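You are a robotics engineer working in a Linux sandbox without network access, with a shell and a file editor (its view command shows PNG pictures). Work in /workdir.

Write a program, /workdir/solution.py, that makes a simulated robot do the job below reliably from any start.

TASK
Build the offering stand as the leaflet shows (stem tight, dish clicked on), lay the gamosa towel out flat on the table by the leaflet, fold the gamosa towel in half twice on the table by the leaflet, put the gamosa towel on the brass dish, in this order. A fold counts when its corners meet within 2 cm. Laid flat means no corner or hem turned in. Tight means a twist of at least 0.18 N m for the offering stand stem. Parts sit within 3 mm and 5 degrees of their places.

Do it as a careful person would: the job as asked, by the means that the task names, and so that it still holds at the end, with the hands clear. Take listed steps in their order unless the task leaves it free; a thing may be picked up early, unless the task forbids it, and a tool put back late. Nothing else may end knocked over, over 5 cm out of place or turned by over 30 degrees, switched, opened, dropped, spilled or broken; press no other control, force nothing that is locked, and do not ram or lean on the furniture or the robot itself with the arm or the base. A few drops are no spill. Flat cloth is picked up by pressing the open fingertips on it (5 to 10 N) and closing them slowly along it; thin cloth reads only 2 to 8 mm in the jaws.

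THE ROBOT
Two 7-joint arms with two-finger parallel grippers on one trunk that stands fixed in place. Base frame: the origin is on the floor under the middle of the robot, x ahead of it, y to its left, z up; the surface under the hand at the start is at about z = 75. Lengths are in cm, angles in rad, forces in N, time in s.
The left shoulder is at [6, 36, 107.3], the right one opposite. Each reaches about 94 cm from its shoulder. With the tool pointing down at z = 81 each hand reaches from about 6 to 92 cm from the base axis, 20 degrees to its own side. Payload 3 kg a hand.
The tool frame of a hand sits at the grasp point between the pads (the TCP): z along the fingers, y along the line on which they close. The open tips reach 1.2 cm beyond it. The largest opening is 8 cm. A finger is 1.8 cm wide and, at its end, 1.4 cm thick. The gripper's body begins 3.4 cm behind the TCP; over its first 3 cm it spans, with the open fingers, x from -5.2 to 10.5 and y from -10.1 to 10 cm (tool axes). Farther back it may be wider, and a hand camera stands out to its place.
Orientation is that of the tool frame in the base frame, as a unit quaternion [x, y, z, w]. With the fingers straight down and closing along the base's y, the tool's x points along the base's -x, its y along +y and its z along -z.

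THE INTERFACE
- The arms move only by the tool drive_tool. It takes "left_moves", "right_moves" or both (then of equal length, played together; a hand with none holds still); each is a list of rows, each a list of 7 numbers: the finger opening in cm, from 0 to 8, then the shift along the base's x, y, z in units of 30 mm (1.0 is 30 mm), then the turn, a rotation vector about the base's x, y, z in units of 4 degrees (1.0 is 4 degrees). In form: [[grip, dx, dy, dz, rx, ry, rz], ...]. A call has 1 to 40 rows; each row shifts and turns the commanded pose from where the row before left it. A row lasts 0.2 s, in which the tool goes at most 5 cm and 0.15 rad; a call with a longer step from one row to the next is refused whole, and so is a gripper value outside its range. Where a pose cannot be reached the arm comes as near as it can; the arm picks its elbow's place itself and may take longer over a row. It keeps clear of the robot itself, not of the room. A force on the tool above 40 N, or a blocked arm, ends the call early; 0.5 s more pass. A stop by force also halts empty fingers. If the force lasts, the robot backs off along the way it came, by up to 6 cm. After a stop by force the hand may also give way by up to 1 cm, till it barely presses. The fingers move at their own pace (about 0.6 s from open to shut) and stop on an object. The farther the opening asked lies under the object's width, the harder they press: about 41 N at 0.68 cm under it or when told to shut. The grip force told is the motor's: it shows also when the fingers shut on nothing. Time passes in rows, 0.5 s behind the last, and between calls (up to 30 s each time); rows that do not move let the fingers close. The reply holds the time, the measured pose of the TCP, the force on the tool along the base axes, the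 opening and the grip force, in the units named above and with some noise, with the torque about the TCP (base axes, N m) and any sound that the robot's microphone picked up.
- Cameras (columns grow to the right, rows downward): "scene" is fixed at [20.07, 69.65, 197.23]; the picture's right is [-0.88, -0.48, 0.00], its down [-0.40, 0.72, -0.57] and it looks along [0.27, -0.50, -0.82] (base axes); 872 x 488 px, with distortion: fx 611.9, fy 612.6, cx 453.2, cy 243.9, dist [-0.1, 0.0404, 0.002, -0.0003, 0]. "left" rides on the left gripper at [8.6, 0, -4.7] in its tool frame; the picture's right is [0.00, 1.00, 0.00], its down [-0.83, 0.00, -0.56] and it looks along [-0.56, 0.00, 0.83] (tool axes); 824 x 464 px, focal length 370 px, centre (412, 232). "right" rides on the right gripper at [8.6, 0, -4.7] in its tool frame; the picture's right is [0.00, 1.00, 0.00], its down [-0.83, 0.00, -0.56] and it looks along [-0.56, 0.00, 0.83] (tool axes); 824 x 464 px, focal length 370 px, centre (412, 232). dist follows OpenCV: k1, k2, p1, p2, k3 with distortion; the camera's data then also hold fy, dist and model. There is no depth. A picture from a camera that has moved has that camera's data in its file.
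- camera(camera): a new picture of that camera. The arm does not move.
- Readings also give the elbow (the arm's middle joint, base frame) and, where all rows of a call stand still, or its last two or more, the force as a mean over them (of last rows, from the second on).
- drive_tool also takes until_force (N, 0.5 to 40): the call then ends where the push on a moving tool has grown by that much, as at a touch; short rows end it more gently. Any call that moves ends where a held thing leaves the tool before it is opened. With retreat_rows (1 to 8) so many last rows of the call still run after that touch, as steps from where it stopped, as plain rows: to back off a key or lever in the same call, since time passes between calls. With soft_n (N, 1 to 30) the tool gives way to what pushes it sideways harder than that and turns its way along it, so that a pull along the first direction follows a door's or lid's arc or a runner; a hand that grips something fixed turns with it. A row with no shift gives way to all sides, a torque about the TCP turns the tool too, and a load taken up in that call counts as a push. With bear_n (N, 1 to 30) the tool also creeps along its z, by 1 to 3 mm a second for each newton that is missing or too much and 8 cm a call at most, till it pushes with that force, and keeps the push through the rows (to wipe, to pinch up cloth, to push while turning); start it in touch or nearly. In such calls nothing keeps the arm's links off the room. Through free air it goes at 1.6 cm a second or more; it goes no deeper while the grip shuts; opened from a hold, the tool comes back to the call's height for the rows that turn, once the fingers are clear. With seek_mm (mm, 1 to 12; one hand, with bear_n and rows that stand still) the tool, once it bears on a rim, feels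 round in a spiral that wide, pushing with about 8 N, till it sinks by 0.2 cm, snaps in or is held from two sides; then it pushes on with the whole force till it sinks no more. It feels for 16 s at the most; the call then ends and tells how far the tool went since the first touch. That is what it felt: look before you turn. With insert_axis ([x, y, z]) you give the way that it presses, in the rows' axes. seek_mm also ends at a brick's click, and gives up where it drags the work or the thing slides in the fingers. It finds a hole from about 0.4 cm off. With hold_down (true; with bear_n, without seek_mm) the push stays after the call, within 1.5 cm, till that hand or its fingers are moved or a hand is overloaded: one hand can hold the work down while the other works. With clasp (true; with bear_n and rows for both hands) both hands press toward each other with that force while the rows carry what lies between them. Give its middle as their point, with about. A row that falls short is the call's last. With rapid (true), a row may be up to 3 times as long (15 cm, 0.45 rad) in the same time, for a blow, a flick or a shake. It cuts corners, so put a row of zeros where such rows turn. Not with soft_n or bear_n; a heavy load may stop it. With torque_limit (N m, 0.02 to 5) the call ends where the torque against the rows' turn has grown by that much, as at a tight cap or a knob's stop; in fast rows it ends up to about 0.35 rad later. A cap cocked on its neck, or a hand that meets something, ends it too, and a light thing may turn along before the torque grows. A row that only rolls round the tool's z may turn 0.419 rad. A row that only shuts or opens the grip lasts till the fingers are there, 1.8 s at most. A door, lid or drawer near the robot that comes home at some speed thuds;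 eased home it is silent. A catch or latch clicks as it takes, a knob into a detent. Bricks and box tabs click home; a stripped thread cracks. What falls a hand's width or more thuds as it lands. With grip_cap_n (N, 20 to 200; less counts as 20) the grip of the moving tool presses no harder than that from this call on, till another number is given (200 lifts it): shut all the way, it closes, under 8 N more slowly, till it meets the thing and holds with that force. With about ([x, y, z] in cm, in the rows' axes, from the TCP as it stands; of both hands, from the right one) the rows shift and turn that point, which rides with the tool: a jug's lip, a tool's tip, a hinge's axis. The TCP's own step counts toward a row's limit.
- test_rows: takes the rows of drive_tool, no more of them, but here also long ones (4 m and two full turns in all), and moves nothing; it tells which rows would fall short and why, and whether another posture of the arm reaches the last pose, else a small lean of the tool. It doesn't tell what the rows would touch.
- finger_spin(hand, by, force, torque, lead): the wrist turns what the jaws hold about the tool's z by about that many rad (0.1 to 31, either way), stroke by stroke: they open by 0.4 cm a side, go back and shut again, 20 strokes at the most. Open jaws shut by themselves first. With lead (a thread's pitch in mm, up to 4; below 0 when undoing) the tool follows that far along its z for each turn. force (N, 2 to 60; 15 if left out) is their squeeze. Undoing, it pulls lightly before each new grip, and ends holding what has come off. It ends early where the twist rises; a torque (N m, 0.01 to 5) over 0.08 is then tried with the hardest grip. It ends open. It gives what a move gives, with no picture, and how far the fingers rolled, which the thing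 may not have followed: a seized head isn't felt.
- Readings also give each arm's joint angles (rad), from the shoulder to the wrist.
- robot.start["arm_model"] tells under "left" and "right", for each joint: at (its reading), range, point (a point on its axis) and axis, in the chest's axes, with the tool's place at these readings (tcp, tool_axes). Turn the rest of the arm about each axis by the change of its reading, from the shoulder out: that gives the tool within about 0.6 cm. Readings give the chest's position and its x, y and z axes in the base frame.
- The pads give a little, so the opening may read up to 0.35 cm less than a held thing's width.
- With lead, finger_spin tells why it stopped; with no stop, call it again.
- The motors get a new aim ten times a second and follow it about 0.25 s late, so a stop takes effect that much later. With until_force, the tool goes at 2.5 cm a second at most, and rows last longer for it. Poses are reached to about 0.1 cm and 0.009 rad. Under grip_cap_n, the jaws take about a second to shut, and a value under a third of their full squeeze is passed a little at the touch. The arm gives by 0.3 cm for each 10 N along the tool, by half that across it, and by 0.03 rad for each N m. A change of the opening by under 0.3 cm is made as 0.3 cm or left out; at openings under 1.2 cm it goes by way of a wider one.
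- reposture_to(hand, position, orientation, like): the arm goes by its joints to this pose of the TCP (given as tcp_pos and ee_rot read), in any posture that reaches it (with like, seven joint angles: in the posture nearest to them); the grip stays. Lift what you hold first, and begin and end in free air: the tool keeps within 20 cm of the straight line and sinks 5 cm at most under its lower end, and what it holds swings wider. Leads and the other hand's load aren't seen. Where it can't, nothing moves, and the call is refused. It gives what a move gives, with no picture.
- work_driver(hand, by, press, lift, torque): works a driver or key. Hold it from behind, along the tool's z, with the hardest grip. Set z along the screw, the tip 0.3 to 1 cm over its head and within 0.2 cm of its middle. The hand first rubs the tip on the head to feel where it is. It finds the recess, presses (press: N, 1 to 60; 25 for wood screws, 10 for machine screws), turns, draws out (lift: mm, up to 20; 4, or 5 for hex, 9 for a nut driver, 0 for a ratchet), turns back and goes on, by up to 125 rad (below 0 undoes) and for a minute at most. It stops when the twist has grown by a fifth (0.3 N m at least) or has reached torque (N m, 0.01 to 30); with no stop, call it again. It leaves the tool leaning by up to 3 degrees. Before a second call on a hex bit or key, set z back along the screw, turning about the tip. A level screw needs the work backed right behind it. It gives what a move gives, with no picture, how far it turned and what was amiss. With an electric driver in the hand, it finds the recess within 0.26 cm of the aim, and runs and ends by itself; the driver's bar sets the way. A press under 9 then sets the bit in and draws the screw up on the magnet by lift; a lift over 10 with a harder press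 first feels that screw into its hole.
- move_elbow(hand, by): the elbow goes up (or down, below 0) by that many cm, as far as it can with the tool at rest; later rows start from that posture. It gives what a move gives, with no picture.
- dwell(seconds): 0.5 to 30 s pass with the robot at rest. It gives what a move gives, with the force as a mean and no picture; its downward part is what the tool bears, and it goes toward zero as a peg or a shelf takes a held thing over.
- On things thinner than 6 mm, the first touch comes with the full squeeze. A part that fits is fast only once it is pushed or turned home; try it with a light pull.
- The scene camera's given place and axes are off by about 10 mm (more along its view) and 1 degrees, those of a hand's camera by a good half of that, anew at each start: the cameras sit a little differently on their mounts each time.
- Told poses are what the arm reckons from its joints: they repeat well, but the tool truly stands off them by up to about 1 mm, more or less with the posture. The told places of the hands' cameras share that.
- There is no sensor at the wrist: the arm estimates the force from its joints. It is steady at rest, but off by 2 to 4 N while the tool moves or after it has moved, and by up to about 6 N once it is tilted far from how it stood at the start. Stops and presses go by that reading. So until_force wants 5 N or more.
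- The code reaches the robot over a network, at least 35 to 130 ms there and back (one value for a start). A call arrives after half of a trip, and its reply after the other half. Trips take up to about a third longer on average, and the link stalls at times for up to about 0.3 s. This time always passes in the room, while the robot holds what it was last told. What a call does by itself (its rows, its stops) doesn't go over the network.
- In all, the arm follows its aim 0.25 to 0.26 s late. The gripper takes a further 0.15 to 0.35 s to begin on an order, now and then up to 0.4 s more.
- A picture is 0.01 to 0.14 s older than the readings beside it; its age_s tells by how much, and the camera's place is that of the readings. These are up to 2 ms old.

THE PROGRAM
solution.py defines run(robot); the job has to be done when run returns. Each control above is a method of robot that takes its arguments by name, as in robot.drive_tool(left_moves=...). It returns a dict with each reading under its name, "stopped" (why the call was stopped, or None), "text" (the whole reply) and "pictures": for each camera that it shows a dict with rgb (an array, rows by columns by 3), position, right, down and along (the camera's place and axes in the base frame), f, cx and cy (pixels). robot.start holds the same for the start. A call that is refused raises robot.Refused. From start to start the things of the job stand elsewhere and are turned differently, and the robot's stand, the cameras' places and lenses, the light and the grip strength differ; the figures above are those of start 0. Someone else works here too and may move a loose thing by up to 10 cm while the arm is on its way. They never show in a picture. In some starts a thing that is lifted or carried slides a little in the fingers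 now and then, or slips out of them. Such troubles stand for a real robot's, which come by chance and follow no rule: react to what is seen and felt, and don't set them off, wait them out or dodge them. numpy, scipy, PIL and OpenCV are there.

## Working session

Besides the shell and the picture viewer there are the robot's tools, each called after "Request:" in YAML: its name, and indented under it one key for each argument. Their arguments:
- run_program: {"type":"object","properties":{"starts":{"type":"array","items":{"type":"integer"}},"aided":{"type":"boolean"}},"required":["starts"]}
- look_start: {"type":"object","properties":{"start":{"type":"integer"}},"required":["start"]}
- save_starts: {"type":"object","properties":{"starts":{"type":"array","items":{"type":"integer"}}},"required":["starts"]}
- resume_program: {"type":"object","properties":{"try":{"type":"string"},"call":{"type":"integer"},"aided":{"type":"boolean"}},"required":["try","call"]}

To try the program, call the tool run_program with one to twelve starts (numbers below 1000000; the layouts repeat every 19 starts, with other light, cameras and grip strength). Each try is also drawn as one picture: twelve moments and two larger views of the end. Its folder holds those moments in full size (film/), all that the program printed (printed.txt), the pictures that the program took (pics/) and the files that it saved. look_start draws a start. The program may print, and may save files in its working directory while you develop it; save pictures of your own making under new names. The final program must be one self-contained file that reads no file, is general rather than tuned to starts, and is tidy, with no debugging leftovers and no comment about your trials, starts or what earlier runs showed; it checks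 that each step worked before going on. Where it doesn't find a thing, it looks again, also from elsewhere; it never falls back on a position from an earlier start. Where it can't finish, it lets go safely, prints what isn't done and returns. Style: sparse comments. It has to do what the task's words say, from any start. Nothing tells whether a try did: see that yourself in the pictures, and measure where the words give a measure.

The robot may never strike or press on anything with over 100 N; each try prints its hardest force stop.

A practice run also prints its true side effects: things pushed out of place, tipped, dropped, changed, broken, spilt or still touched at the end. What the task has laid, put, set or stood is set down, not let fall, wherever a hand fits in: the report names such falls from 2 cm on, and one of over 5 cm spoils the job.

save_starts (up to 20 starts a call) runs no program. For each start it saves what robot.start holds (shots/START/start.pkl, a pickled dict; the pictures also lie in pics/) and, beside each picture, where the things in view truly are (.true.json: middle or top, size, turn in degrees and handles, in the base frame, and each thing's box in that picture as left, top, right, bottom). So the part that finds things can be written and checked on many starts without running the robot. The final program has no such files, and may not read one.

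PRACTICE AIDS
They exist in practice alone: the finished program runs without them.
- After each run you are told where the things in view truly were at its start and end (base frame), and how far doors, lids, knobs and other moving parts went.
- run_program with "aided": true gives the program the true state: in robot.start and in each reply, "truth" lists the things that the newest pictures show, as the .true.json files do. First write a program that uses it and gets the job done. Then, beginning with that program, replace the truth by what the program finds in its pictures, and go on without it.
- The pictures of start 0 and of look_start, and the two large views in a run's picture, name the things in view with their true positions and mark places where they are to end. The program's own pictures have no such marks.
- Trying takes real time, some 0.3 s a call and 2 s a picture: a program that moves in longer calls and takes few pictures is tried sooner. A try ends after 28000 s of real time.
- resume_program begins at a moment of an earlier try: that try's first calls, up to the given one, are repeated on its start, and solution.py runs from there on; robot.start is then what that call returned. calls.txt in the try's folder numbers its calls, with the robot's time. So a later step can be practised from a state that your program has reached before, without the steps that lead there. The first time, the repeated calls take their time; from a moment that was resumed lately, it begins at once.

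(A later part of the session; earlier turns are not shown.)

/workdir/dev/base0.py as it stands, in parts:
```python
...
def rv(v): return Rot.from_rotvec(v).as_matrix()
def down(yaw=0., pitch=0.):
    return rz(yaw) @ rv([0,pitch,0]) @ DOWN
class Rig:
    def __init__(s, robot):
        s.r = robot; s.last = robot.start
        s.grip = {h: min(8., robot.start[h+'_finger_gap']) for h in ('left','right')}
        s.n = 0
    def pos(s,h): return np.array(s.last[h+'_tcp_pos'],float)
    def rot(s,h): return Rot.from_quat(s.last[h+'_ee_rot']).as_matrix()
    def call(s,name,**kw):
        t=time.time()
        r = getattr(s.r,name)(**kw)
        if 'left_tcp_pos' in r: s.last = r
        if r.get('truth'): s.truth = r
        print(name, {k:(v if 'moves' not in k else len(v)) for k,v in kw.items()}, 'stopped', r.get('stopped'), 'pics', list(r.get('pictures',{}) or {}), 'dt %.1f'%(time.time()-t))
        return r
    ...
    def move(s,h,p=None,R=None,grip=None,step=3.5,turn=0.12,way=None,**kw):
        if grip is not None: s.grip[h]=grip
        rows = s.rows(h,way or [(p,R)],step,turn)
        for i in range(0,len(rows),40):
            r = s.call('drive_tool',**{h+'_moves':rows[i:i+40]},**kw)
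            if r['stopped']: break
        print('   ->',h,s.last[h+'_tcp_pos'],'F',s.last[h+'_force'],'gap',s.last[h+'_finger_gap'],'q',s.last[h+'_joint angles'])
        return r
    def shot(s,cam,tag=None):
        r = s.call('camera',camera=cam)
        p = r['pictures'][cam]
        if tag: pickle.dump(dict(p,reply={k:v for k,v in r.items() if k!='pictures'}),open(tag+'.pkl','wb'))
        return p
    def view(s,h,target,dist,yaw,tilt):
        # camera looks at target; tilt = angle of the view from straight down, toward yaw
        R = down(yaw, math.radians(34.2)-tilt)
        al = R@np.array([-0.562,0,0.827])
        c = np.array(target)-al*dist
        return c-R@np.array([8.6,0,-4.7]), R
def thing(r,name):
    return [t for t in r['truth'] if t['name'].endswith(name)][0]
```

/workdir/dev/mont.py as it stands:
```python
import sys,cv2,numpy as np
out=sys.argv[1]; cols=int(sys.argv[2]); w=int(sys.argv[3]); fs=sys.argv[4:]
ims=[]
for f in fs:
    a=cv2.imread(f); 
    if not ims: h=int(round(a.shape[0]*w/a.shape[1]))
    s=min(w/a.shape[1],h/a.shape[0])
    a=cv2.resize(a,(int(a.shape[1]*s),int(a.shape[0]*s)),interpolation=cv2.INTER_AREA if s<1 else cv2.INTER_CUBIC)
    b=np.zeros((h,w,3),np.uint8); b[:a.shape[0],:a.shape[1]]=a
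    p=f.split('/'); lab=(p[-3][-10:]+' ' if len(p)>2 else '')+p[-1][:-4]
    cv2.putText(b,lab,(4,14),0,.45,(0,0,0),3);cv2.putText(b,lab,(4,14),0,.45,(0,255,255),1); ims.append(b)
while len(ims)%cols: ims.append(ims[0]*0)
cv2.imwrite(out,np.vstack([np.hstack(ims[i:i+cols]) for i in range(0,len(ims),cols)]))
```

View /workdir/tmp/a.png

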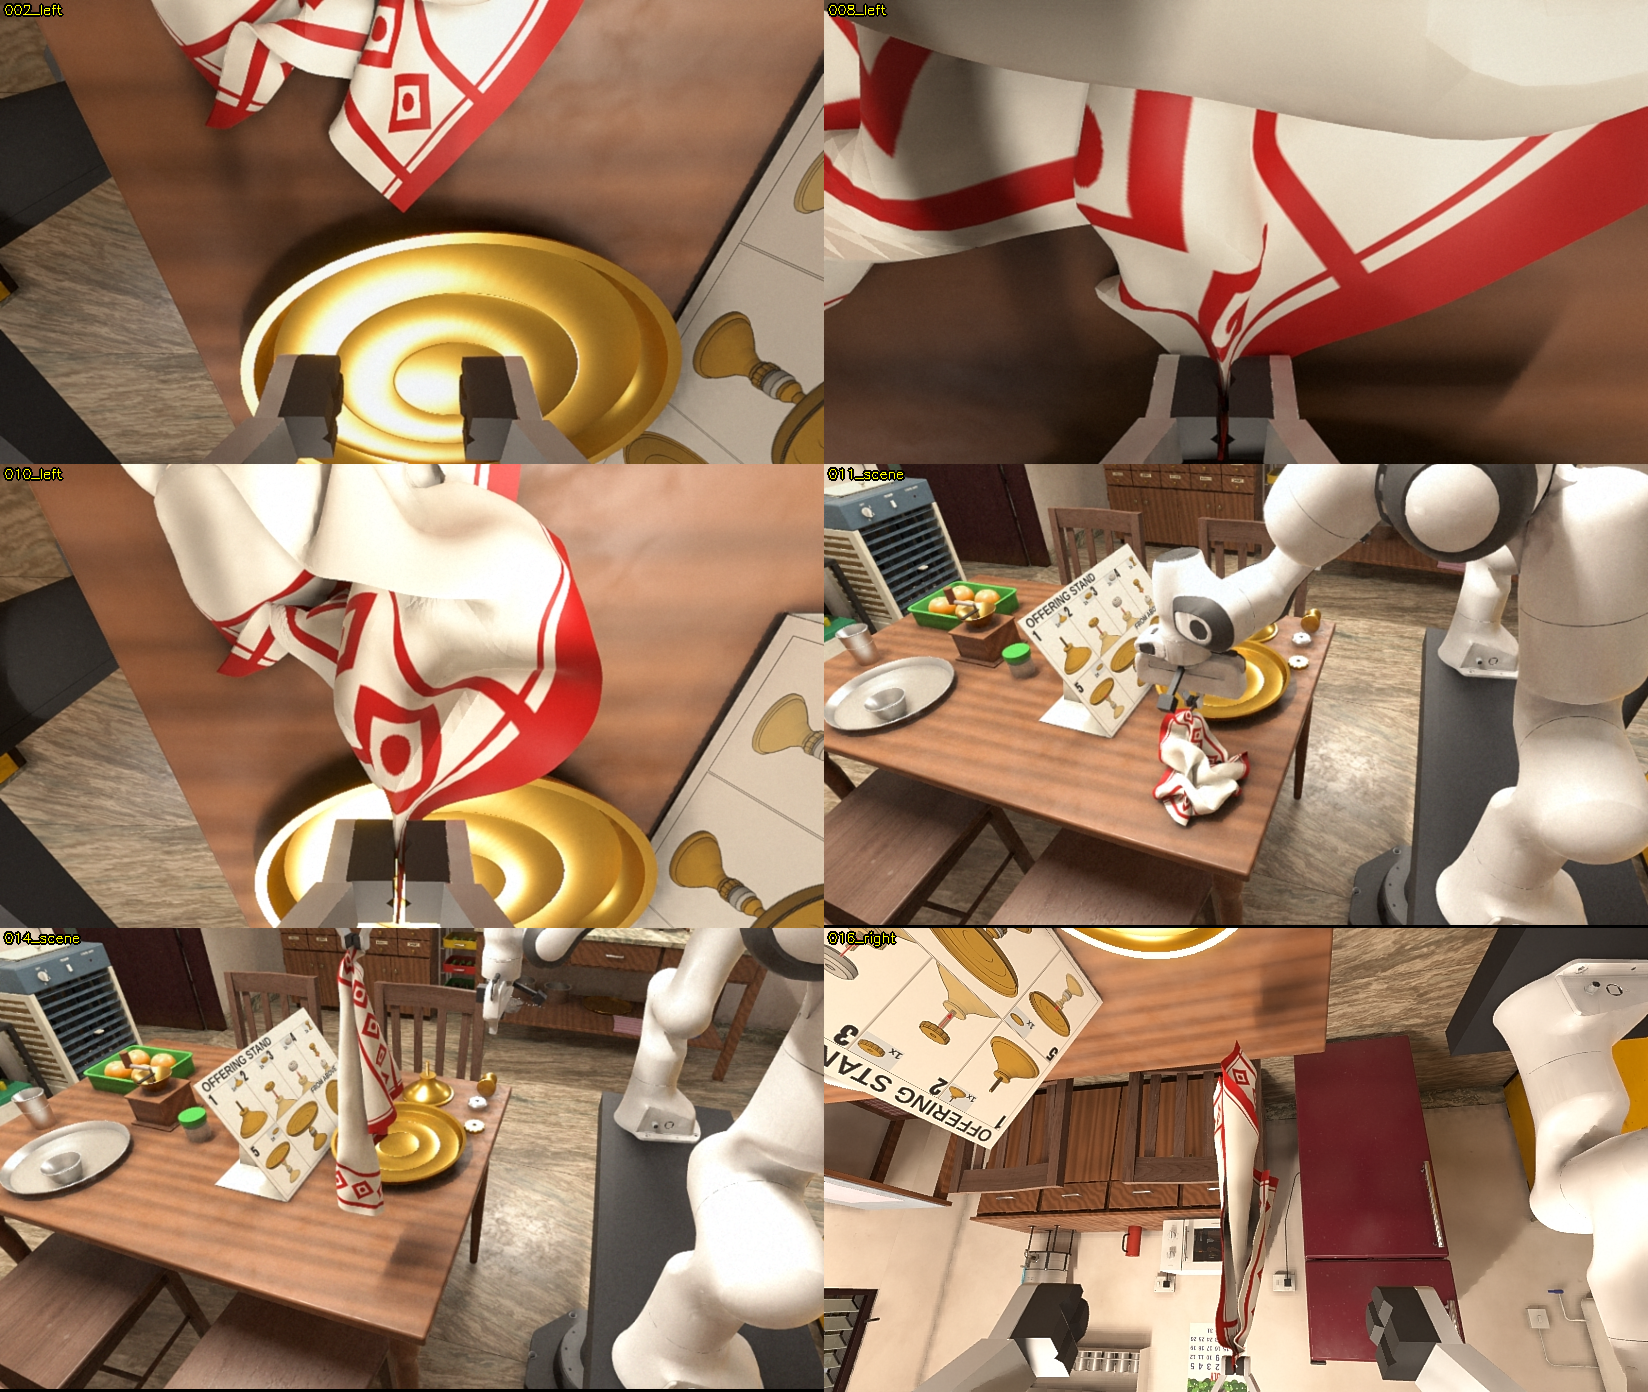

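```bash
cd /workdir/dev; cat >> base0.py <<'EOF'
def brief(r,h):
    print('   #',r['stopped'],'|',{k[len(h)+1:]:v for k,v in r.items() if k.startswith(h+'_') and 'joint' not in k and 'elbow' not in k}, {k:v for k,v in r.items() if not k.startswith(('left','right','chest')) and k not in('text','truth','pictures','stopped')})
def tr(g,name):
    t=thing(g.truth,name); print('   T',name,t['centre'],t.get('yaw'),t.get('tilt'),t.get('foot_top_z')); return np.array(t['centre'])
def hold(g,h,grip,n=1,**kw):
    g.grip[h]=grip
    r=g.call('drive_tool',**{h+'_moves':[[grip,0,0,0,0,0,0]]*n},**kw); brief(r,h); return r
EOF
cat > e3.py <<'EOF'
def run(robot):
    g = Rig(robot); g.truth=robot.start
    rad=math.radians; h='right'
    foot=tr(g,'foot'); zs=81.4
    for name,ht,yaw,seat in (('ring',1.2,rad(40),0),('collar',2.0,rad(60),1.2)):
        c=tr(g,name); R=down(yaw)
        g.move(h,[c[0],c[1],90],R,grip=7); g.shot(h)
        g.move(h,[c[0],c[1],76.5],R,step=2); g.move(h,[c[0],c[1],76.5],R)
        hold(g,h,0); g.shot(h)
        g.move(h,[c[0],c[1],90],R); g.shot(h); tr(g,name)
        g.move(h,[foot[0],foot[1],88.5],R); g.move(h,[foot[0],foot[1],88],R); g.shot(h); tr(g,name)
        r=g.move(h,[foot[0],foot[1],80],R,step=0.4,until_force=6); brief(r,h); g.shot(h); tr(g,name)
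        hold(g,h,7)
        g.move(h,[foot[0],foot[1],92],R); g.shot(h); tr(g,name); tr(g,'foot')
    s=tr(g,'stem')
    g.move(h,*g.view(h,s,20,0,0),grip=8); g.shot(h); tr(g,'stem')
EOF
cat base0.py e3.py > ../solution.py
```

```text
(no output)
```

Request:
run_program:
  starts: [2]
  aided: true

```text
start 2: the program ran to its end; ended at 35 s after 34 calls; force stops 0; side effects: none; picture: runs/004_start2/film.png
truly, at the start (base frame, cm): offering stand foot middle [65.0, -30.5, 80.3], turned -90.0 degrees; petal ring middle [48.4, -17.5, 75.6], turned 8.0 degrees; silver collar middle [50.0, -28.1, 76.0], turned 5.0 degrees; offering stand stem middle [49.0, -37.4, 77.4], turned -170.0 degrees; brass dish middle [64.0, -4.0, 76.7], turned -90.0 degrees; gamosa towel middle [57.5, 26.8, 76.9], its own corners [[51.3, 30.7, 76.1], [51.1, 17.8, 78.3], [60.0, 12.0, 76.1], [63.4, 31.8, 75.1]], 28% lying open; table by the leaflet top [64.5, 0.0, 75.0], turned -90.0 degrees; brass dish top [64.0, -4.0, 76.5], turned -90.0 degrees; offering stand leaflet middle [90.0, 0.0, 88.3], turned -90.0 degrees
truly, at the end (base frame, cm): offering stand foot middle [65.0, -30.5, 80.3], turned -90.0 degrees; petal ring middle [65.0, -30.6, 82.0], turned 3.0 degrees; silver collar middle [65.0, -30.5, 83.6], turned 5.0 degrees; offering stand stem middle [49.0, -37.4, 77.4], turned -170.0 degrees; brass dish middle [64.0, -4.0, 76.7], turned -90.0 degrees; gamosa towel middle [57.5, 26.8, 76.9], its own corners [[51.3, 30.7, 76.1], [51.1, 17.8, 78.3], [60.0, 12.0, 76.1], [63.4, 31.8, 75.1]], 28% lying open; table by the leaflet top [64.5, 0.0, 75.0], turned -90.0 degrees; brass dish top [64.0, -4.0, 76.5], turned -90.0 degrees; offering stand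 leaflet middle [90.0, 0.0, 88.3], turned -90.0 degrees
 None pics ['right'] dt 0.8
   T collar [50.0, -28.1, 89.4] 5.0 0 [88.4, 90.5]
drive_tool {'right_moves': 5} stopped None pics [] dt 2.5
   -> right [65.08, -30.57, 88.47] F [1.1, 0.5, -0.7] gap 5.4 q [-0.016, 0.391, 0.108, 2.059, -0.063, 0.693, -0.913]
drive_tool {'right_moves': 1} stopped None pics [] dt 1.5
   -> right [64.95, -30.44, 88.06] F [2.2, 0.8, 1.0] gap 5.4 q [-0.014, 0.396, 0.108, 2.063, -0.065, 0.682, -0.911]
camera {'camera': 'right'} stopped None pics ['right'] dt 0.9
   T collar [65.0, -30.5, 87.5] 5.0 0 [86.4, 88.5]
drive_tool {'right_moves': 21, 'until_force': 6} stopped stopped in row 13 (right hand): the force on the tool changed by as much as was asked; the commanded pose now lies on the row's line, as far along as the tool got pics [] dt 4.4
   -> right [64.97, -30.48, 84.13] F [1.7, 1.1, 0.7] gap 5.4 q [-0.009, 0.476, 0.101, 2.061, -0.079, 0.609, -0.902]
   # stopped in row 13 (right hand): the force on the tool changed by as much as was asked; the commanded pose now lies on the row's line, as far along as the tool got | {'tcp_pos': [64.97, -30.48, 84.13], 'ee_rot': [-0.5, 0.866, 0.001, 0.0], 'force': [1.7, 1.1, 0.7], 'torque': [-0.1, 0.16, 0.12], 'finger_gap': 5.4, 'grip_force': 41.1} {'clock': 29.6, 'stopped in row 13 (right hand)': "the force on the tool changed by as much as was asked; the commanded pose now lies on the row's line, as far along as the tool got"}
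camera {'camera': 'right'} stopped None pics ['right'] dt 0.8
   T collar [65.0, -30.5, 83.6] 5.0 0 [82.6, 84.6]
drive_tool {'right_moves': 1} stopped None pics [] dt 1.5
   # None | {'tcp_pos': [64.96, -30.47, 84.12], 'ee_rot': [-0.5, 0.866, -0.004, -0.001], 'force': [1.5, 1.0, 0.1], 'mean force': [1.62, 0.99, 0.59], 'torque': [-0.1, 0.15, 0.13], 'finger_gap': 6.99, 'grip_force': 0.0} {'clock': 30.8}
drive_tool {'right_moves': 3} stopped None pics [] dt 1.5
   -> right [65.03, -30.41, 92.04] F [0.8, 0.9, 0.2] gap 6.99 q [-0.021, 0.325, 0.119, 2.053, -0.052, 0.766, -0.918]
camera {'camera': 'right'} stopped None pics ['right'] dt 0.7
   T collar [65.0, -30.5, 83.6] 5.0 0 [82.6, 84.6]
   T foot [65.0, -30.5, 80.3] -90.0 0 [75.0, 85.7]
   T stem [49.0, -37.4, 77.4] -170.0 84 [73.4, 81.5]
drive_tool {'right_moves': 10} stopped None pics [] dt 2.6
   -> right [53.42, -37.46, 88.62] F [0.6, 0.5, -0.2] gap 7.99 q [0.03, 0.394, -0.059, 2.004, 0.01, 1.344, -0.035]
camera {'camera': 'right'} stopped None pics ['right'] dt 0.7
   T stem [49.0, -37.4, 77.4] -170.0 84 [73.4, 81.5]
```

```bash
cd /workdir/runs/004_start2; grep -vE "^camera|^drive" printed.txt | cut -c1-260 | head -24; cd pics; python3 /workdir/dev/mont.py /workdir/tmp/a.png 3 550 $(ls *.png | grep -v ^000 | sed -n '1,6p;10,12p')
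```

```text
   T foot [65.0, -30.5, 80.3] -90.0 0 [75.0, 85.7]
   T ring [48.4, -17.5, 75.6] 8.0 0 [75.0, 76.2]
   -> right [48.36, -17.47, 90.03] F [0.3, -0.4, 0.7] gap 6.99 q [0.237, 0.047, 0.173, 2.52, -0.019, 0.576, -0.278]
   -> right [48.46, -17.44, 76.53] F [1.1, 0.0, 0.4] gap 6.99 q [0.291, 0.429, 0.093, 2.477, -0.162, 0.243, -0.161]
   -> right [48.39, -17.5, 76.43] F [1.6, 0.2, 0.5] gap 6.99 q [0.291, 0.431, 0.091, 2.478, -0.162, 0.237, -0.161]
   # None | {'tcp_pos': [48.37, -17.52, 76.43], 'ee_rot': [-0.339, 0.941, 0.0, 0.002], 'force': [2.4, -0.6, 0.0], 'mean force': [1.98, -0.33, 0.41], 'torque': [0.07, 0.25, 0.08], 'finger_gap': 5.14, 'grip_force': 41.8} {'clock': 6.3}
   -> right [48.42, -17.57, 89.99] F [2.2, 1.4, -1.8] gap 5.14 q [0.218, 0.047, 0.19, 2.524, -0.019, 0.571, -0.276]
   T ring [48.5, -17.7, 89.2] 3.0 0 [88.6, 89.8]
   -> right [65.05, -30.46, 88.61] F [1.6, 1.1, 0.0] gap 5.14 q [0.03, 0.387, 0.065, 2.058, -0.028, 0.698, -0.592]
   -> right [64.95, -30.47, 87.96] F [1.6, 0.3, 0.3] gap 5.14 q [0.031, 0.396, 0.061, 2.063, -0.03, 0.682, -0.583]
   T ring [65.0, -30.6, 87.1] 3.0 0 [86.5, 87.8]
   -> right [65.02, -30.44, 82.8] F [2.0, 0.3, 1.1] gap 5.14 q [0.04, 0.503, 0.052, 2.056, -0.051, 0.583, -0.565]
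   # stopped in row 15 (right hand): the force on the tool changed by as much as was asked; the commanded pose now lies on the row's line, as far along as the tool got | {'tcp_pos': [65.02, -30.44, 82.8], 'ee_rot': [-0.341, 0.94, -0.001, 0.0], 'force': [2.0, 0
   T ring [65.0, -30.6, 82.0] 3.0 0 [81.4, 82.6]
   # None | {'tcp_pos': [65.02, -30.44, 82.8], 'ee_rot': [-0.341, 0.94, -0.002, 0.0], 'force': [1.8, 0.5, 1.4], 'mean force': [1.77, 0.31, 1.38], 'torque': [-0.04, 0.07, 0.12], 'finger_gap': 6.96, 'grip_force': 0.1} {'clock': 15.4}
   -> right [64.92, -30.55, 92.02] F [1.9, -0.2, -0.4] gap 6.96 q [0.03, 0.321, 0.066, 2.056, -0.035, 0.764, -0.578]
   T ring [65.0, -30.6, 82.0] 3.0 0 [81.4, 82.6]
   T foot [65.0, -30.5, 80.3] -90.0 0 [75.0, 85.7]
   T collar [50.0, -28.1, 76.0] 5.0 0 [75.0, 77.0]
   -> right [50.07, -28.16, 89.99] F [0.8, 1.5, 0.0] gap 6.96 q [0.031, 0.009, 0.143, 2.571, 0.009, 0.564, -0.883]
   -> right [50.0, -28.07, 76.51] F [0.7, 0.5, 0.8] gap 6.96 q [0.084, 0.407, 0.068, 2.529, -0.134, 0.211, -0.77]
   -> right [49.99, -28.07, 76.54] F [0.8, 0.2, 0.4] gap 6.96 q [0.084, 0.405, 0.07, 2.531, -0.134, 0.211, -0.77]
   # None | {'tcp_pos': [49.99, -28.07, 76.54], 'ee_rot': [-0.5, 0.866, 0.0, -0.001], 'force': [1.0, 0.5, 0.3], 'mean force': [0.78, 0.38, 0.48], 'torque': [-0.11, 0.03, 0.18], 'finger_gap': 5.4, 'grip_force': 41.9} {'clock': 22.2}
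   -> right [49.95, -28.11, 89.95] F [1.6, 1.0, 0.0] gap 5.4 q [0.021, 0.007, 0.157, 2.574, -0.005, 0.562, -0.866]
```

View /workdir/tmp/a.png

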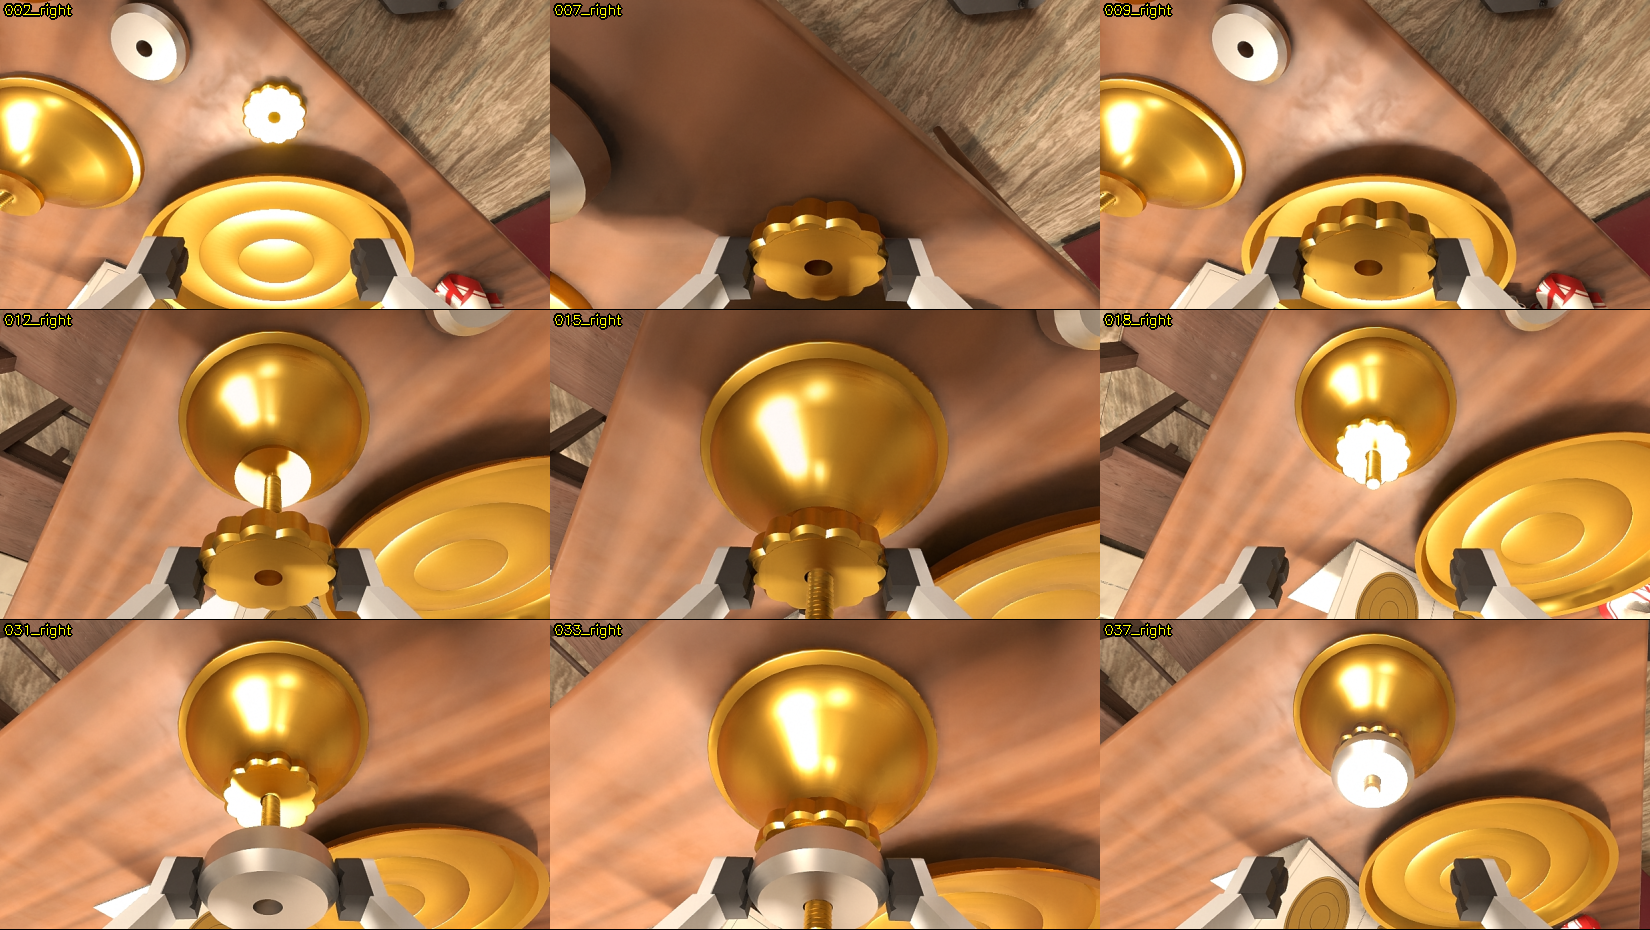

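```bash
cd /workdir/dev; cat > e4.py <<'EOF'
def run(robot):
    g = Rig(robot); g.truth=robot.start
    rad=math.radians; h='right'
    if 'right_tcp_pos' not in g.last: pass
    foot=np.array([65,-30.5]); s=np.array([49.0,-37.4,77.4])
    a=np.array([0,math.cos(rad(6.5)),math.sin(rad(6.5))])
    p=s+a*2.45
    R=rv([rad(-22),0,0])@down(rad(-90)); print(R[:,2])
    g.move(h,p+[0,0,16],R,grip=8); g.move(h,p-R[:,2]*7,R); g.shot(h)
    g.move(h,p,R,step=2); r=hold(g,h,0); g.shot(h); tr(g,'stem')
    g.move(h,p+[0,0,10],R); g.shot(h); tr(g,'stem')
    R2=rv([rad(83.5),0,0])@R
    g.move(h,[48,-24,90],R2); g.shot(h); g.shot('scene'); tr(g,'stem')
    g.move(h,[48,-24,82],R2)
    r=g.move(h,[48,-24,79.5],R2,step=0.3,until_force=6); brief(r,h); g.shot(h);g.shot('scene'); tr(g,'stem')
    hold(g,h,8); g.move(h,g.pos(h)-R2[:,2]*5+[0,0,2],R2); g.move(h,g.pos(h)+[0,0,8],R2)
    R=down(rad(-20))
    g.move(h,[48,-24,92],R); g.shot(h); s=tr(g,'stem')
    g.move(h,[s[0],s[1],85],R); g.move(h,[s[0],s[1],81.0],R); hold(g,h,0); g.shot(h); tr(g,'stem')
    g.move(h,[s[0],s[1],95],R); g.move(h,[*foot,94],R); g.move(h,[*foot,92.5],R); g.shot(h); tr(g,'stem')
    r=g.move(h,[*foot,89.5],R,step=0.2,until_force=6); brief(r,h); g.shot(h); tr(g,'stem')
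EOF
python3 - <<'EOF'
s=open('base0.py').read()
s=s.replace("""        s.r = robot; s.last = robot.start
""","""        s.r = robot; s.last = robot.start
        if 'left_tcp_pos' not in s.last: s.last = robot.dwell(seconds=0.5)
""").replace("min(8., robot.start[h+'_finger_gap'])","(min(8., s.last[h+'_finger_gap']) if s.last[h+'_grip_force']<3 else 0)")
s=s.replace("""        print(name, {k""","""        if r.get('stopped') or name not in ('camera','drive_tool'): print(name, {k""")
open('base0.py','w').write(s)
EOF
cat base0.py e4.py > ../solution.py
```

```text
(no output)
```

Request:
resume_program:
  try: "004_start2"
  call: 33
  aided: true

```text
start 2: the program ran to its end; ended at 70 s after 30 calls; force stops 0; side effects: none; picture: runs/005_start2/film.png
truly, at the start (base frame, cm): offering stand foot middle [65.0, -30.5, 80.3], turned -90.0 degrees; petal ring middle [48.4, -17.5, 75.6], turned 8.0 degrees; silver collar middle [50.0, -28.1, 76.0], turned 5.0 degrees; offering stand stem middle [49.0, -37.4, 77.4], turned -170.0 degrees; brass dish middle [64.0, -4.0, 76.7], turned -90.0 degrees; gamosa towel middle [57.5, 26.8, 76.9], its own corners [[51.3, 30.7, 76.1], [51.1, 17.8, 78.3], [60.0, 12.0, 76.1], [63.4, 31.8, 75.1]], 28% lying open; table by the leaflet top [64.5, 0.0, 75.0], turned -90.0 degrees; brass dish top [64.0, -4.0, 76.5], turned -90.0 degrees; offering stand leaflet middle [90.0, 0.0, 88.3], turned -90.0 degrees
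truly, at the end (base frame, cm): offering stand foot middle [65.0, -30.5, 80.3], turned -90.0 degrees; petal ring middle [65.0, -30.6, 82.0], turned 3.0 degrees; silver collar middle [65.0, -30.5, 83.6], turned 5.0 degrees; offering stand stem middle [50.0, -28.5, 77.4], turned 174.0 degrees; brass dish middle [64.0, -4.0, 76.7], turned -90.0 degrees; gamosa towel middle [57.5, 26.8, 76.9], its own corners [[51.3, 30.7, 76.1], [51.1, 17.8, 78.3], [60.0, 12.0, 76.1], [63.4, 31.8, 75.1]], 28% lying open; table by the leaflet top [64.5, 0.0, 75.0], turned -90.0 degrees; brass dish top [64.0, -4.0, 76.5], turned -90.0 degrees; offering stand leaflet middle [90.0, 0.0, 88.3], turned -90.0 degrees
along as the tool got | {'tcp_pos': [48.01, -23.95, 80.68], 'ee_rot': [0.607, 0.608, 0.36, -0.363], 'force': [1.7, 0.6, 0.2], 'torque': [-0.03, 0.33, 0.7], 'finger_gap': 5.29, 'grip_force': 41.3} {'clock': 51.9, 'stopped in row 7 (right hand)': "the force on the tool changed by as much as was asked; the commanded pose now lies on the row's line, as far along as the tool got"}
   T stem [48.1, -24.2, 78.4] -124.0 2 [75.0, 81.8]
   # None | {'tcp_pos': [48.01, -23.96, 80.68], 'ee_rot': [0.607, 0.608, 0.36, -0.363], 'force': [1.7, 0.6, 0.0], 'mean force': [1.66, 0.56, 0.01], 'torque': [-0.04, 0.31, 0.68], 'finger_gap': 7.99, 'grip_force': 0.0} {'clock': 53.0}
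   -> right [47.96, -28.37, 85.09] F [2.5, 0.0, -0.4] gap 7.99 q [-2.327, -0.555, 2.147, 2.445, 1.471, 1.559, 0.318]
   -> right [47.96, -28.32, 93.01] F [1.6, 0.6, -0.3] gap 7.99 q [-2.14, -0.251, 1.934, 2.496, 1.281, 1.436, 0.508]
   -> right [47.99, -24.02, 92.13] F [1.8, 0.5, 2.1] gap 7.99 q [-1.857, 0.138, 2.112, 2.595, -0.199, 0.623, 0.77]
   T stem [48.2, -24.2, 78.3] -124.0 0 [75.0, 81.6]
   -> right [48.2, -24.23, 84.94] F [1.2, -0.5, 0.7] gap 7.99 q [-1.909, -0.216, 2.248, 2.592, 0.396, 0.445, 0.337]
   -> right [48.24, -24.24, 80.98] F [0.3, 0.0, 0.4] gap 7.99 q [-2.046, -0.354, 2.431, 2.555, 0.641, 0.386, 0.162]
   # None | {'tcp_pos': [48.24, -24.2, 81.0], 'ee_rot': [0.174, 0.985, -0.001, 0.001], 'force': [0.0, 0.9, 0.7], 'mean force': [0.08, 0.7, 0.77], 'torque': [-0.16, -0.02, 0.02], 'finger_gap': 5.29, 'grip_force': 41.7} {'clock': 62.5}
   T stem [48.2, -24.3, 78.3] -123.0 1 [75.0, 81.7]
drive_tool {'right_moves': 5} stopped stopped in row 4 (right hand): the held thing left the tool; the commanded pose is now the measured one pics [] dt 1.5
   -> right [48.1, -24.12, 91.08] F [1.9, 0.9, -0.1] gap 3.44 q [-1.754, 0.098, 2.011, 2.595, -0.162, 0.595, 0.737]
   -> right [65.05, -30.55, 93.93] F [-0.3, 1.3, 0.4] gap 0.0 q [-2.171, -0.478, 2.204, 2.016, 0.497, 0.895, 0.11]
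   -> right [64.99, -30.45, 92.58] F [1.0, 0.1, 0.9] gap 0.0 q [-2.182, -0.501, 2.22, 2.025, 0.527, 0.867, 0.096]
   T stem [50.0, -28.5, 77.4] 174.0 84 [73.9, 80.9]
   -> right [65.0, -30.45, 89.57] F [1.1, 1.0, 1.4] gap 0.0 q [-2.211, -0.559, 2.264, 2.032, 0.59, 0.822, 0.056]
   # None | {'tcp_pos': [65.0, -30.45, 89.57], 'ee_rot': [0.175, 0.985, 0.001, 0.001], 'force': [1.1, 1.0, 1.4], 'torque': [0.01, 0.12, 0.15], 'finger_gap': 0.0, 'grip_force': 32.0} {'clock': 70.2}
   T stem [50.0, -28.5, 77.4] 174.0 84 [73.9, 80.9]
```

```bash
cd /workdir/runs/005_start2; cat printed.txt | cut -c1-200 | head -14; cd pics; ls *.png | tr '\n' ' '; python3 /workdir/dev/mont.py /workdir/tmp/a.png 3 550 $(ls *.png | grep -v ^000 | tail -11|head -9)
```

```text
[ 0.         -0.37460659 -0.92718385]
   -> right [49.08, -34.99, 93.68] F [0.6, -0.3, 0.5] gap 7.99 q [-0.276, -0.091, 0.408, 2.555, -0.499, 0.798, 2.079]
   -> right [48.99, -32.32, 84.22] F [1.5, 0.8, -0.2] gap 7.99 q [-1.787, -0.387, 2.037, 2.583, -0.049, 0.475, 1.874]
   -> right [48.94, -34.9, 77.62] F [0.6, 1.2, 1.5] gap 7.99 q [-2.033, -0.593, 2.3, 2.557, 0.234, 0.304, 1.679]
   # None | {'tcp_pos': [48.91, -34.9, 77.63], 'ee_rot': [0.696, 0.693, -0.135, 0.133], 'force': [0.3, 0.9, 0.9], 'mean force': [0.54, 0.8, 1.25], 'torque': [-0.06, -0.12, -0.12], 'finger_gap': 5.29, 
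   T stem [49.0, -37.4, 77.4] -169.0 84 [73.4, 81.5]
   -> right [48.99, -34.97, 87.61] F [0.6, 0.1, -1.9] gap 5.29 q [-1.56, -0.405, 1.759, 2.604, 0.03, 0.541, 1.744]
   T stem [49.1, -37.4, 87.4] -170.0 84 [83.4, 91.5]
   -> right [48.03, -24.1, 90.06] F [2.3, 0.4, -0.7] gap 5.29 q [-2.157, -0.328, 2.07, 2.506, 1.429, 1.41, 0.457]
   T stem [48.1, -24.3, 87.7] -124.0 2 [84.2, 91.1]
   -> right [48.04, -24.04, 81.92] F [1.2, -0.1, 0.2] gap 5.29 q [-2.327, -0.611, 2.271, 2.429, 1.592, 1.522, 0.309]
drive_tool {'right_moves': 9, 'until_force': 6} stopped stopped in row 7 (right hand): the force on the tool changed by as much as was asked; the commanded pose now lies on the row's line, as far alon
   -> right [48.01, -23.95, 80.68] F [1.7, 0.6, 0.2] gap 5.29 q [-2.339, -0.651, 2.29, 2.417, 1.616, 1.534, 0.29]
   # stopped in row 7 (right hand): the force on the tool changed by as much as was asked; the commanded pose now lies on the row's line, as far along as the tool got | {'tcp_pos': [48.01, -23.95, 80.
043_right.png 047_right.png 049_right.png 051_right.png 052_scene.png 055_right.png 056_scene.png 062_right.png 066_right.png 071_right.png 074_right.png 
```

View /workdir/tmp/a.png

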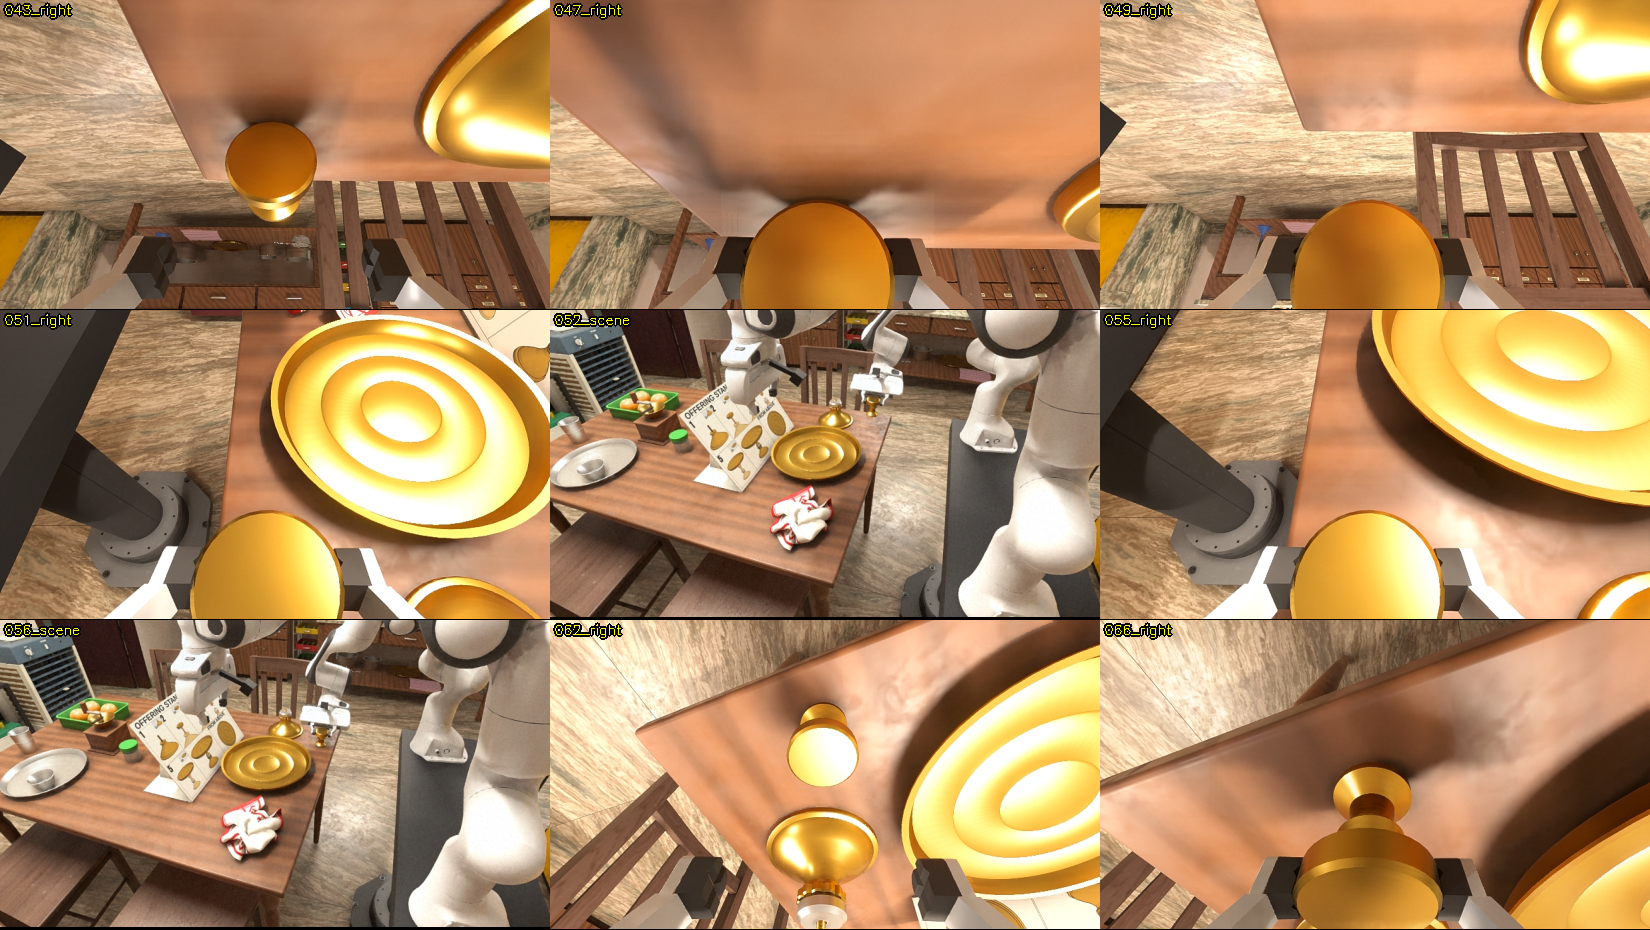

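```bash
cd /workdir; tail -14 runs/005_start2/calls.txt | tr '\n' ';'; cd dev; cat > e5.py <<'EOF'
def run(robot):
    g = Rig(robot); g.truth=robot.start
    rad=math.radians; h='right'
    foot=np.array([65,-30.5]); R=g.rot(h); s=g.pos(h)
    g.move(h,[s[0],s[1],93],R,step=1.5); g.move(h,[*foot,93],R,step=2); g.move(h,[*foot,92.5],R); g.shot(h); tr(g,'stem')
    r=g.move(h,[*foot,89.5],R,step=0.2,until_force=6); brief(r,h); g.shot(h); tr(g,'stem')
    r=hold(g,h,0,5,bear_n=8,seek_mm=4);  g.shot(h); tr(g,'stem')
    for i in range(4):
        r=g.call('finger_spin',hand=h,by=20,force=15,torque=0.3,lead=1.25); brief(r,h); g.shot(h); tr(g,'stem'); tr(g,'foot')
EOF
cat base0.py e5.py > ../solution.py
```

```text
50 54.0 s drive_tool;51 55.1 s drive_tool;52 58.5 s drive_tool;53 58.6 s camera;54 59.8 s drive_tool;55 60.7 s drive_tool;56 62.5 s drive_tool;57 62.5 s camera;58 63.8 s drive_tool;59 65.5 s drive_tool;60 66.3 s drive_tool;61 66.4 s camera;62 70.2 s drive_tool;63 70.2 s camera;
```

Request:
resume_program:
  try: "005_start2"
  call: 56
  aided: true

```text
start 2: the program ran to its end; ended at 86 s after 16 calls; force stops 1, the hardest at 40 N; side effects: none; picture: runs/006_start2/film.png
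truly, at the start (base frame, cm): offering stand foot middle [65.0, -30.5, 80.3], turned -90.0 degrees; petal ring middle [48.4, -17.5, 75.6], turned 8.0 degrees; silver collar middle [50.0, -28.1, 76.0], turned 5.0 degrees; offering stand stem middle [49.0, -37.4, 77.4], turned -170.0 degrees; brass dish middle [64.0, -4.0, 76.7], turned -90.0 degrees; gamosa towel middle [57.5, 26.8, 76.9], its own corners [[51.3, 30.7, 76.1], [51.1, 17.8, 78.3], [60.0, 12.0, 76.1], [63.4, 31.8, 75.1]], 28% lying open; table by the leaflet top [64.5, 0.0, 75.0], turned -90.0 degrees; brass dish top [64.0, -4.0, 76.5], turned -90.0 degrees; offering stand leaflet middle [90.0, 0.0, 88.3], turned -90.0 degrees
truly, at the end (base frame, cm): offering stand foot middle [65.0, -30.2, 80.3], turned -90.0 degrees; petal ring middle [65.0, -30.3, 82.0], turned 3.0 degrees; silver collar middle [65.0, -30.2, 83.6], turned 5.0 degrees; offering stand stem middle [48.2, -24.6, 78.3], turned -122.0 degrees; brass dish middle [64.0, -4.0, 76.7], turned -90.0 degrees; gamosa towel middle [57.5, 26.8, 76.9], its own corners [[51.3, 30.7, 76.1], [51.1, 17.8, 78.3], [60.0, 12.0, 76.1], [63.4, 31.8, 75.1]], 28% lying open; table by the leaflet top [64.5, 0.0, 75.0], turned -90.0 degrees; brass dish top [64.0, -4.0, 76.5], turned -90.0 degrees; offering stand leaflet middle [90.0, 0.0, 88.3], turned -90.0 degrees
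 at 40 N (the readings are from after the stop); the commanded pose is now the measured one'}
   T stem [48.2, -24.6, 78.3] -122.0 0 [75.0, 81.6]
finger_spin {'hand': 'right', 'by': 20, 'force': 15, 'torque': 0.3, 'lead': 1.25} stopped the jaws are shut, and hold nothing pics [] dt 2.5
   # the jaws are shut, and hold nothing | {'tcp_pos': [65.19, -30.08, 86.95], 'ee_rot': [0.169, 0.986, 0.003, -0.002], 'force': [0.7, 0.2, 1.2], 'mean force': [0.88, 0.2, 1.1], 'torque': [-0.04, 0.07, 0.03], 'finger_gap': 0.0, 'grip_force': 32.3} {'clock': 79.7, 'stops so far': '1, the hardest at 40 N', 'fingers rolled': 0.0, 'strokes': 0}
   T stem [48.2, -24.6, 78.3] -122.0 0 [75.0, 81.6]
   T foot [65.0, -30.2, 80.3] -90.0 0 [75.0, 85.7]
finger_spin {'hand': 'right', 'by': 20, 'force': 15, 'torque': 0.3, 'lead': 1.25} stopped the jaws are shut, and hold nothing pics [] dt 1.7
   # the jaws are shut, and hold nothing | {'tcp_pos': [65.19, -30.08, 86.96], 'ee_rot': [0.169, 0.986, 0.003, -0.001], 'force': [1.0, 0.1, 1.0], 'mean force': [0.87, 0.19, 1.12], 'torque': [-0.03, 0.09, 0.02], 'finger_gap': 0.0, 'grip_force': 32.3} {'clock': 81.8, 'stops so far': '1, the hardest at 40 N', 'fingers rolled': 0.0, 'strokes': 0}
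   T stem [48.2, -24.6, 78.3] -122.0 0 [75.0, 81.6]
   T foot [65.0, -30.2, 80.3] -90.0 0 [75.0, 85.7]
finger_spin {'hand': 'right', 'by': 20, 'force': 15, 'torque': 0.3, 'lead': 1.25} stopped the jaws are shut, and hold nothing pics [] dt 2.0
   # the jaws are shut, and hold nothing | {'tcp_pos': [65.19, -30.08, 86.95], 'ee_rot': [0.169, 0.986, 0.003, -0.001], 'force': [1.0, 0.3, 1.2], 'mean force': [0.88, 0.17, 1.12], 'torque': [-0.03, 0.09, 0.02], 'finger_gap': 0.0, 'grip_force': 31.8} {'clock': 84.0, 'stops so far': '1, the hardest at 40 N', 'fingers rolled': 0.0, 'strokes': 0}
   T stem [48.2, -24.6, 78.3] -122.0 0 [75.0, 81.6]
   T foot [65.0, -30.2, 80.3] -90.0 0 [75.0, 85.7]
finger_spin {'hand': 'right', 'by': 20, 'force': 15, 'torque': 0.3, 'lead': 1.25} stopped the jaws are shut, and hold nothing pics [] dt 1.8
   # the jaws are shut, and hold nothing | {'tcp_pos': [65.19, -30.08, 86.95], 'ee_rot': [0.169, 0.986, 0.003, -0.002], 'force': [0.9, 0.1, 1.0], 'mean force': [0.94, 0.15, 1.08], 'torque': [-0.02, 0.09, 0.02], 'finger_gap': 0.0, 'grip_force': 32.3} {'clock': 86.1, 'stops so far': '1, the hardest at 40 N', 'fingers rolled': 0.0, 'strokes': 0}
   T stem [48.2, -24.6, 78.3] -122.0 0 [75.0, 81.6]
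   T foot [65.0, -30.2, 80.3] -90.0 0 [75.0, 85.7]
```

```bash
cd /workdir/runs/006_start2; cat printed.txt | cut -c1-330 | head -14; cat calls.txt | tail -18 | head -8
```

```text
drive_tool {'right_moves': 8} stopped stopped in row 4 (right hand): the held thing left the tool; the commanded pose is now the measured one pics [] dt 1.4
   -> right [48.14, -24.17, 86.45] F [2.1, 0.9, 0.8] gap 3.89 q [-1.84, -0.159, 2.159, 2.597, 0.283, 0.476, 0.421]
   -> right [65.01, -30.43, 92.94] F [0.2, 2.2, 0.9] gap 0.0 q [-2.225, -0.466, 2.272, 2.025, 0.466, 0.862, 0.133]
   -> right [65.02, -30.54, 92.47] F [1.0, 1.8, 1.8] gap 0.0 q [-2.231, -0.475, 2.276, 2.028, 0.478, 0.85, 0.124]
   T stem [48.2, -24.6, 78.3] -122.0 0 [75.0, 81.6]
   -> right [65.03, -30.51, 89.54] F [0.7, 0.8, 1.0] gap 0.0 q [-2.265, -0.531, 2.32, 2.03, 0.546, 0.812, 0.07]
   # None | {'tcp_pos': [65.03, -30.51, 89.54], 'ee_rot': [0.169, 0.986, 0.003, -0.001], 'force': [0.7, 0.8, 1.0], 'torque': [-0.13, 0.06, 0.17], 'finger_gap': 0.0, 'grip_force': 32.4} {'clock': 71.2}
   T stem [48.2, -24.6, 78.3] -122.0 0 [75.0, 81.6]
drive_tool {'right_moves': 5, 'bear_n': 8, 'seek_mm': 4} stopped stopped in row 5 (right hand): the force on the tool passed its limit at 40 N (the readings are from after the stop); the commanded pose is now the measured one pics [] dt 9.1
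   # stopped in row 5 (right hand): the force on the tool passed its limit at 40 N (the readings are from after the stop); the commanded pose is now the measured one | {'tcp_pos': [65.19, -30.09, 86.95], 'ee_rot': [0.169, 0.986, 0.003, -0.002], 'force': [0.8, 0.3, 1.6], 'mean force': [0.25, 0.49, 7.1], 'torque': [-0.02, 0.09, 0.
   T stem [48.2, -24.6, 78.3] -122.0 0 [75.0, 81.6]
finger_spin {'hand': 'right', 'by': 20, 'force': 15, 'torque': 0.3, 'lead': 1.25} stopped the jaws are shut, and hold nothing pics [] dt 2.5
   # the jaws are shut, and hold nothing | {'tcp_pos': [65.19, -30.08, 86.95], 'ee_rot': [0.169, 0.986, 0.003, -0.002], 'force': [0.7, 0.2, 1.2], 'mean force': [0.88, 0.2, 1.1], 'torque': [-0.04, 0.07, 0.03], 'finger_gap': 0.0, 'grip_force': 32.3} {'clock': 79.7, 'stops so far': '1, the hardest at 40 N', 'fingers rolled': 0.0, '
   T stem [48.2, -24.6, 78.3] -122.0 0 [75.0, 81.6]
55 61.1 s drive_tool
56 62.9 s drive_tool
57 64.2 s drive_tool
58 66.7 s drive_tool
59 67.5 s drive_tool
60 67.6 s camera
61 71.2 s drive_tool
62 71.3 s camera
```

```bash
cd /workdir/dev; cat > e5.py <<'EOF'
def run(robot):
    g = Rig(robot); g.truth=robot.start
    rad=math.radians; h='right'
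    foot=np.array([65,-30.5]); R=g.rot(h); s=[48.2,-24.6]
    g.move(h,[*s,88],R,grip=8); g.move(h,[*s,81.0],R,step=2); hold(g,h,0)
    r=g.move(h,[s[0],s[1],93],R,step=1.5)
    if r['stopped']: return
    r=g.move(h,[*foot,93],R,step=2)
    if r['stopped']: return
    g.move(h,[*foot,92.5],R); g.shot(h); s=tr(g,'stem')
    r=g.move(h,[*foot,89.5],R,step=0.2,until_force=6); brief(r,h); g.shot(h); tr(g,'stem')
    r=hold(g,h,0,5,bear_n=8);  g.shot(h); tr(g,'stem')
    for i in range(4):
        r=g.call('finger_spin',hand=h,by=20,force=15,torque=0.3,lead=1.25); brief(r,h); g.shot(h); tr(g,'stem'); tr(g,'foot')
EOF
sed -i "s/if r.get('stopped') or name not in ('camera','drive_tool'): print/if r.get('stopped') and 0: print/" base0.py
python3 - <<'EOF'
s=open('base0.py').read()
s=s.replace("""    print('   #',r['stopped'],'|',{k[len(h)+1:]:v for k,v in r.items() if k.startswith(h+'_') and 'joint' not in k and 'elbow' not in k}, {k:v for k,v in r.items() if not k.startswith(('left','right','chest')) and k not in('text','truth','pictures','stopped')})""",
"""    print('   #',(r['stopped'] or '')[:110],'|',*[r[h+'_'+k] for k in('tcp_pos','force','torque','finger_gap','grip_force')], {k:v for k,v in r.items() if not k.startswith(('left','right','chest','stopped')) and k not in('text','truth','pictures')})""")
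s=s.replace("print('   ->',h,","print('   ->',(r['stopped'] or '')[:70],h,")
open('base0.py','w').write(s)
EOF
cat base0.py e5.py > ../solution.py
```

```text
(no output)
```

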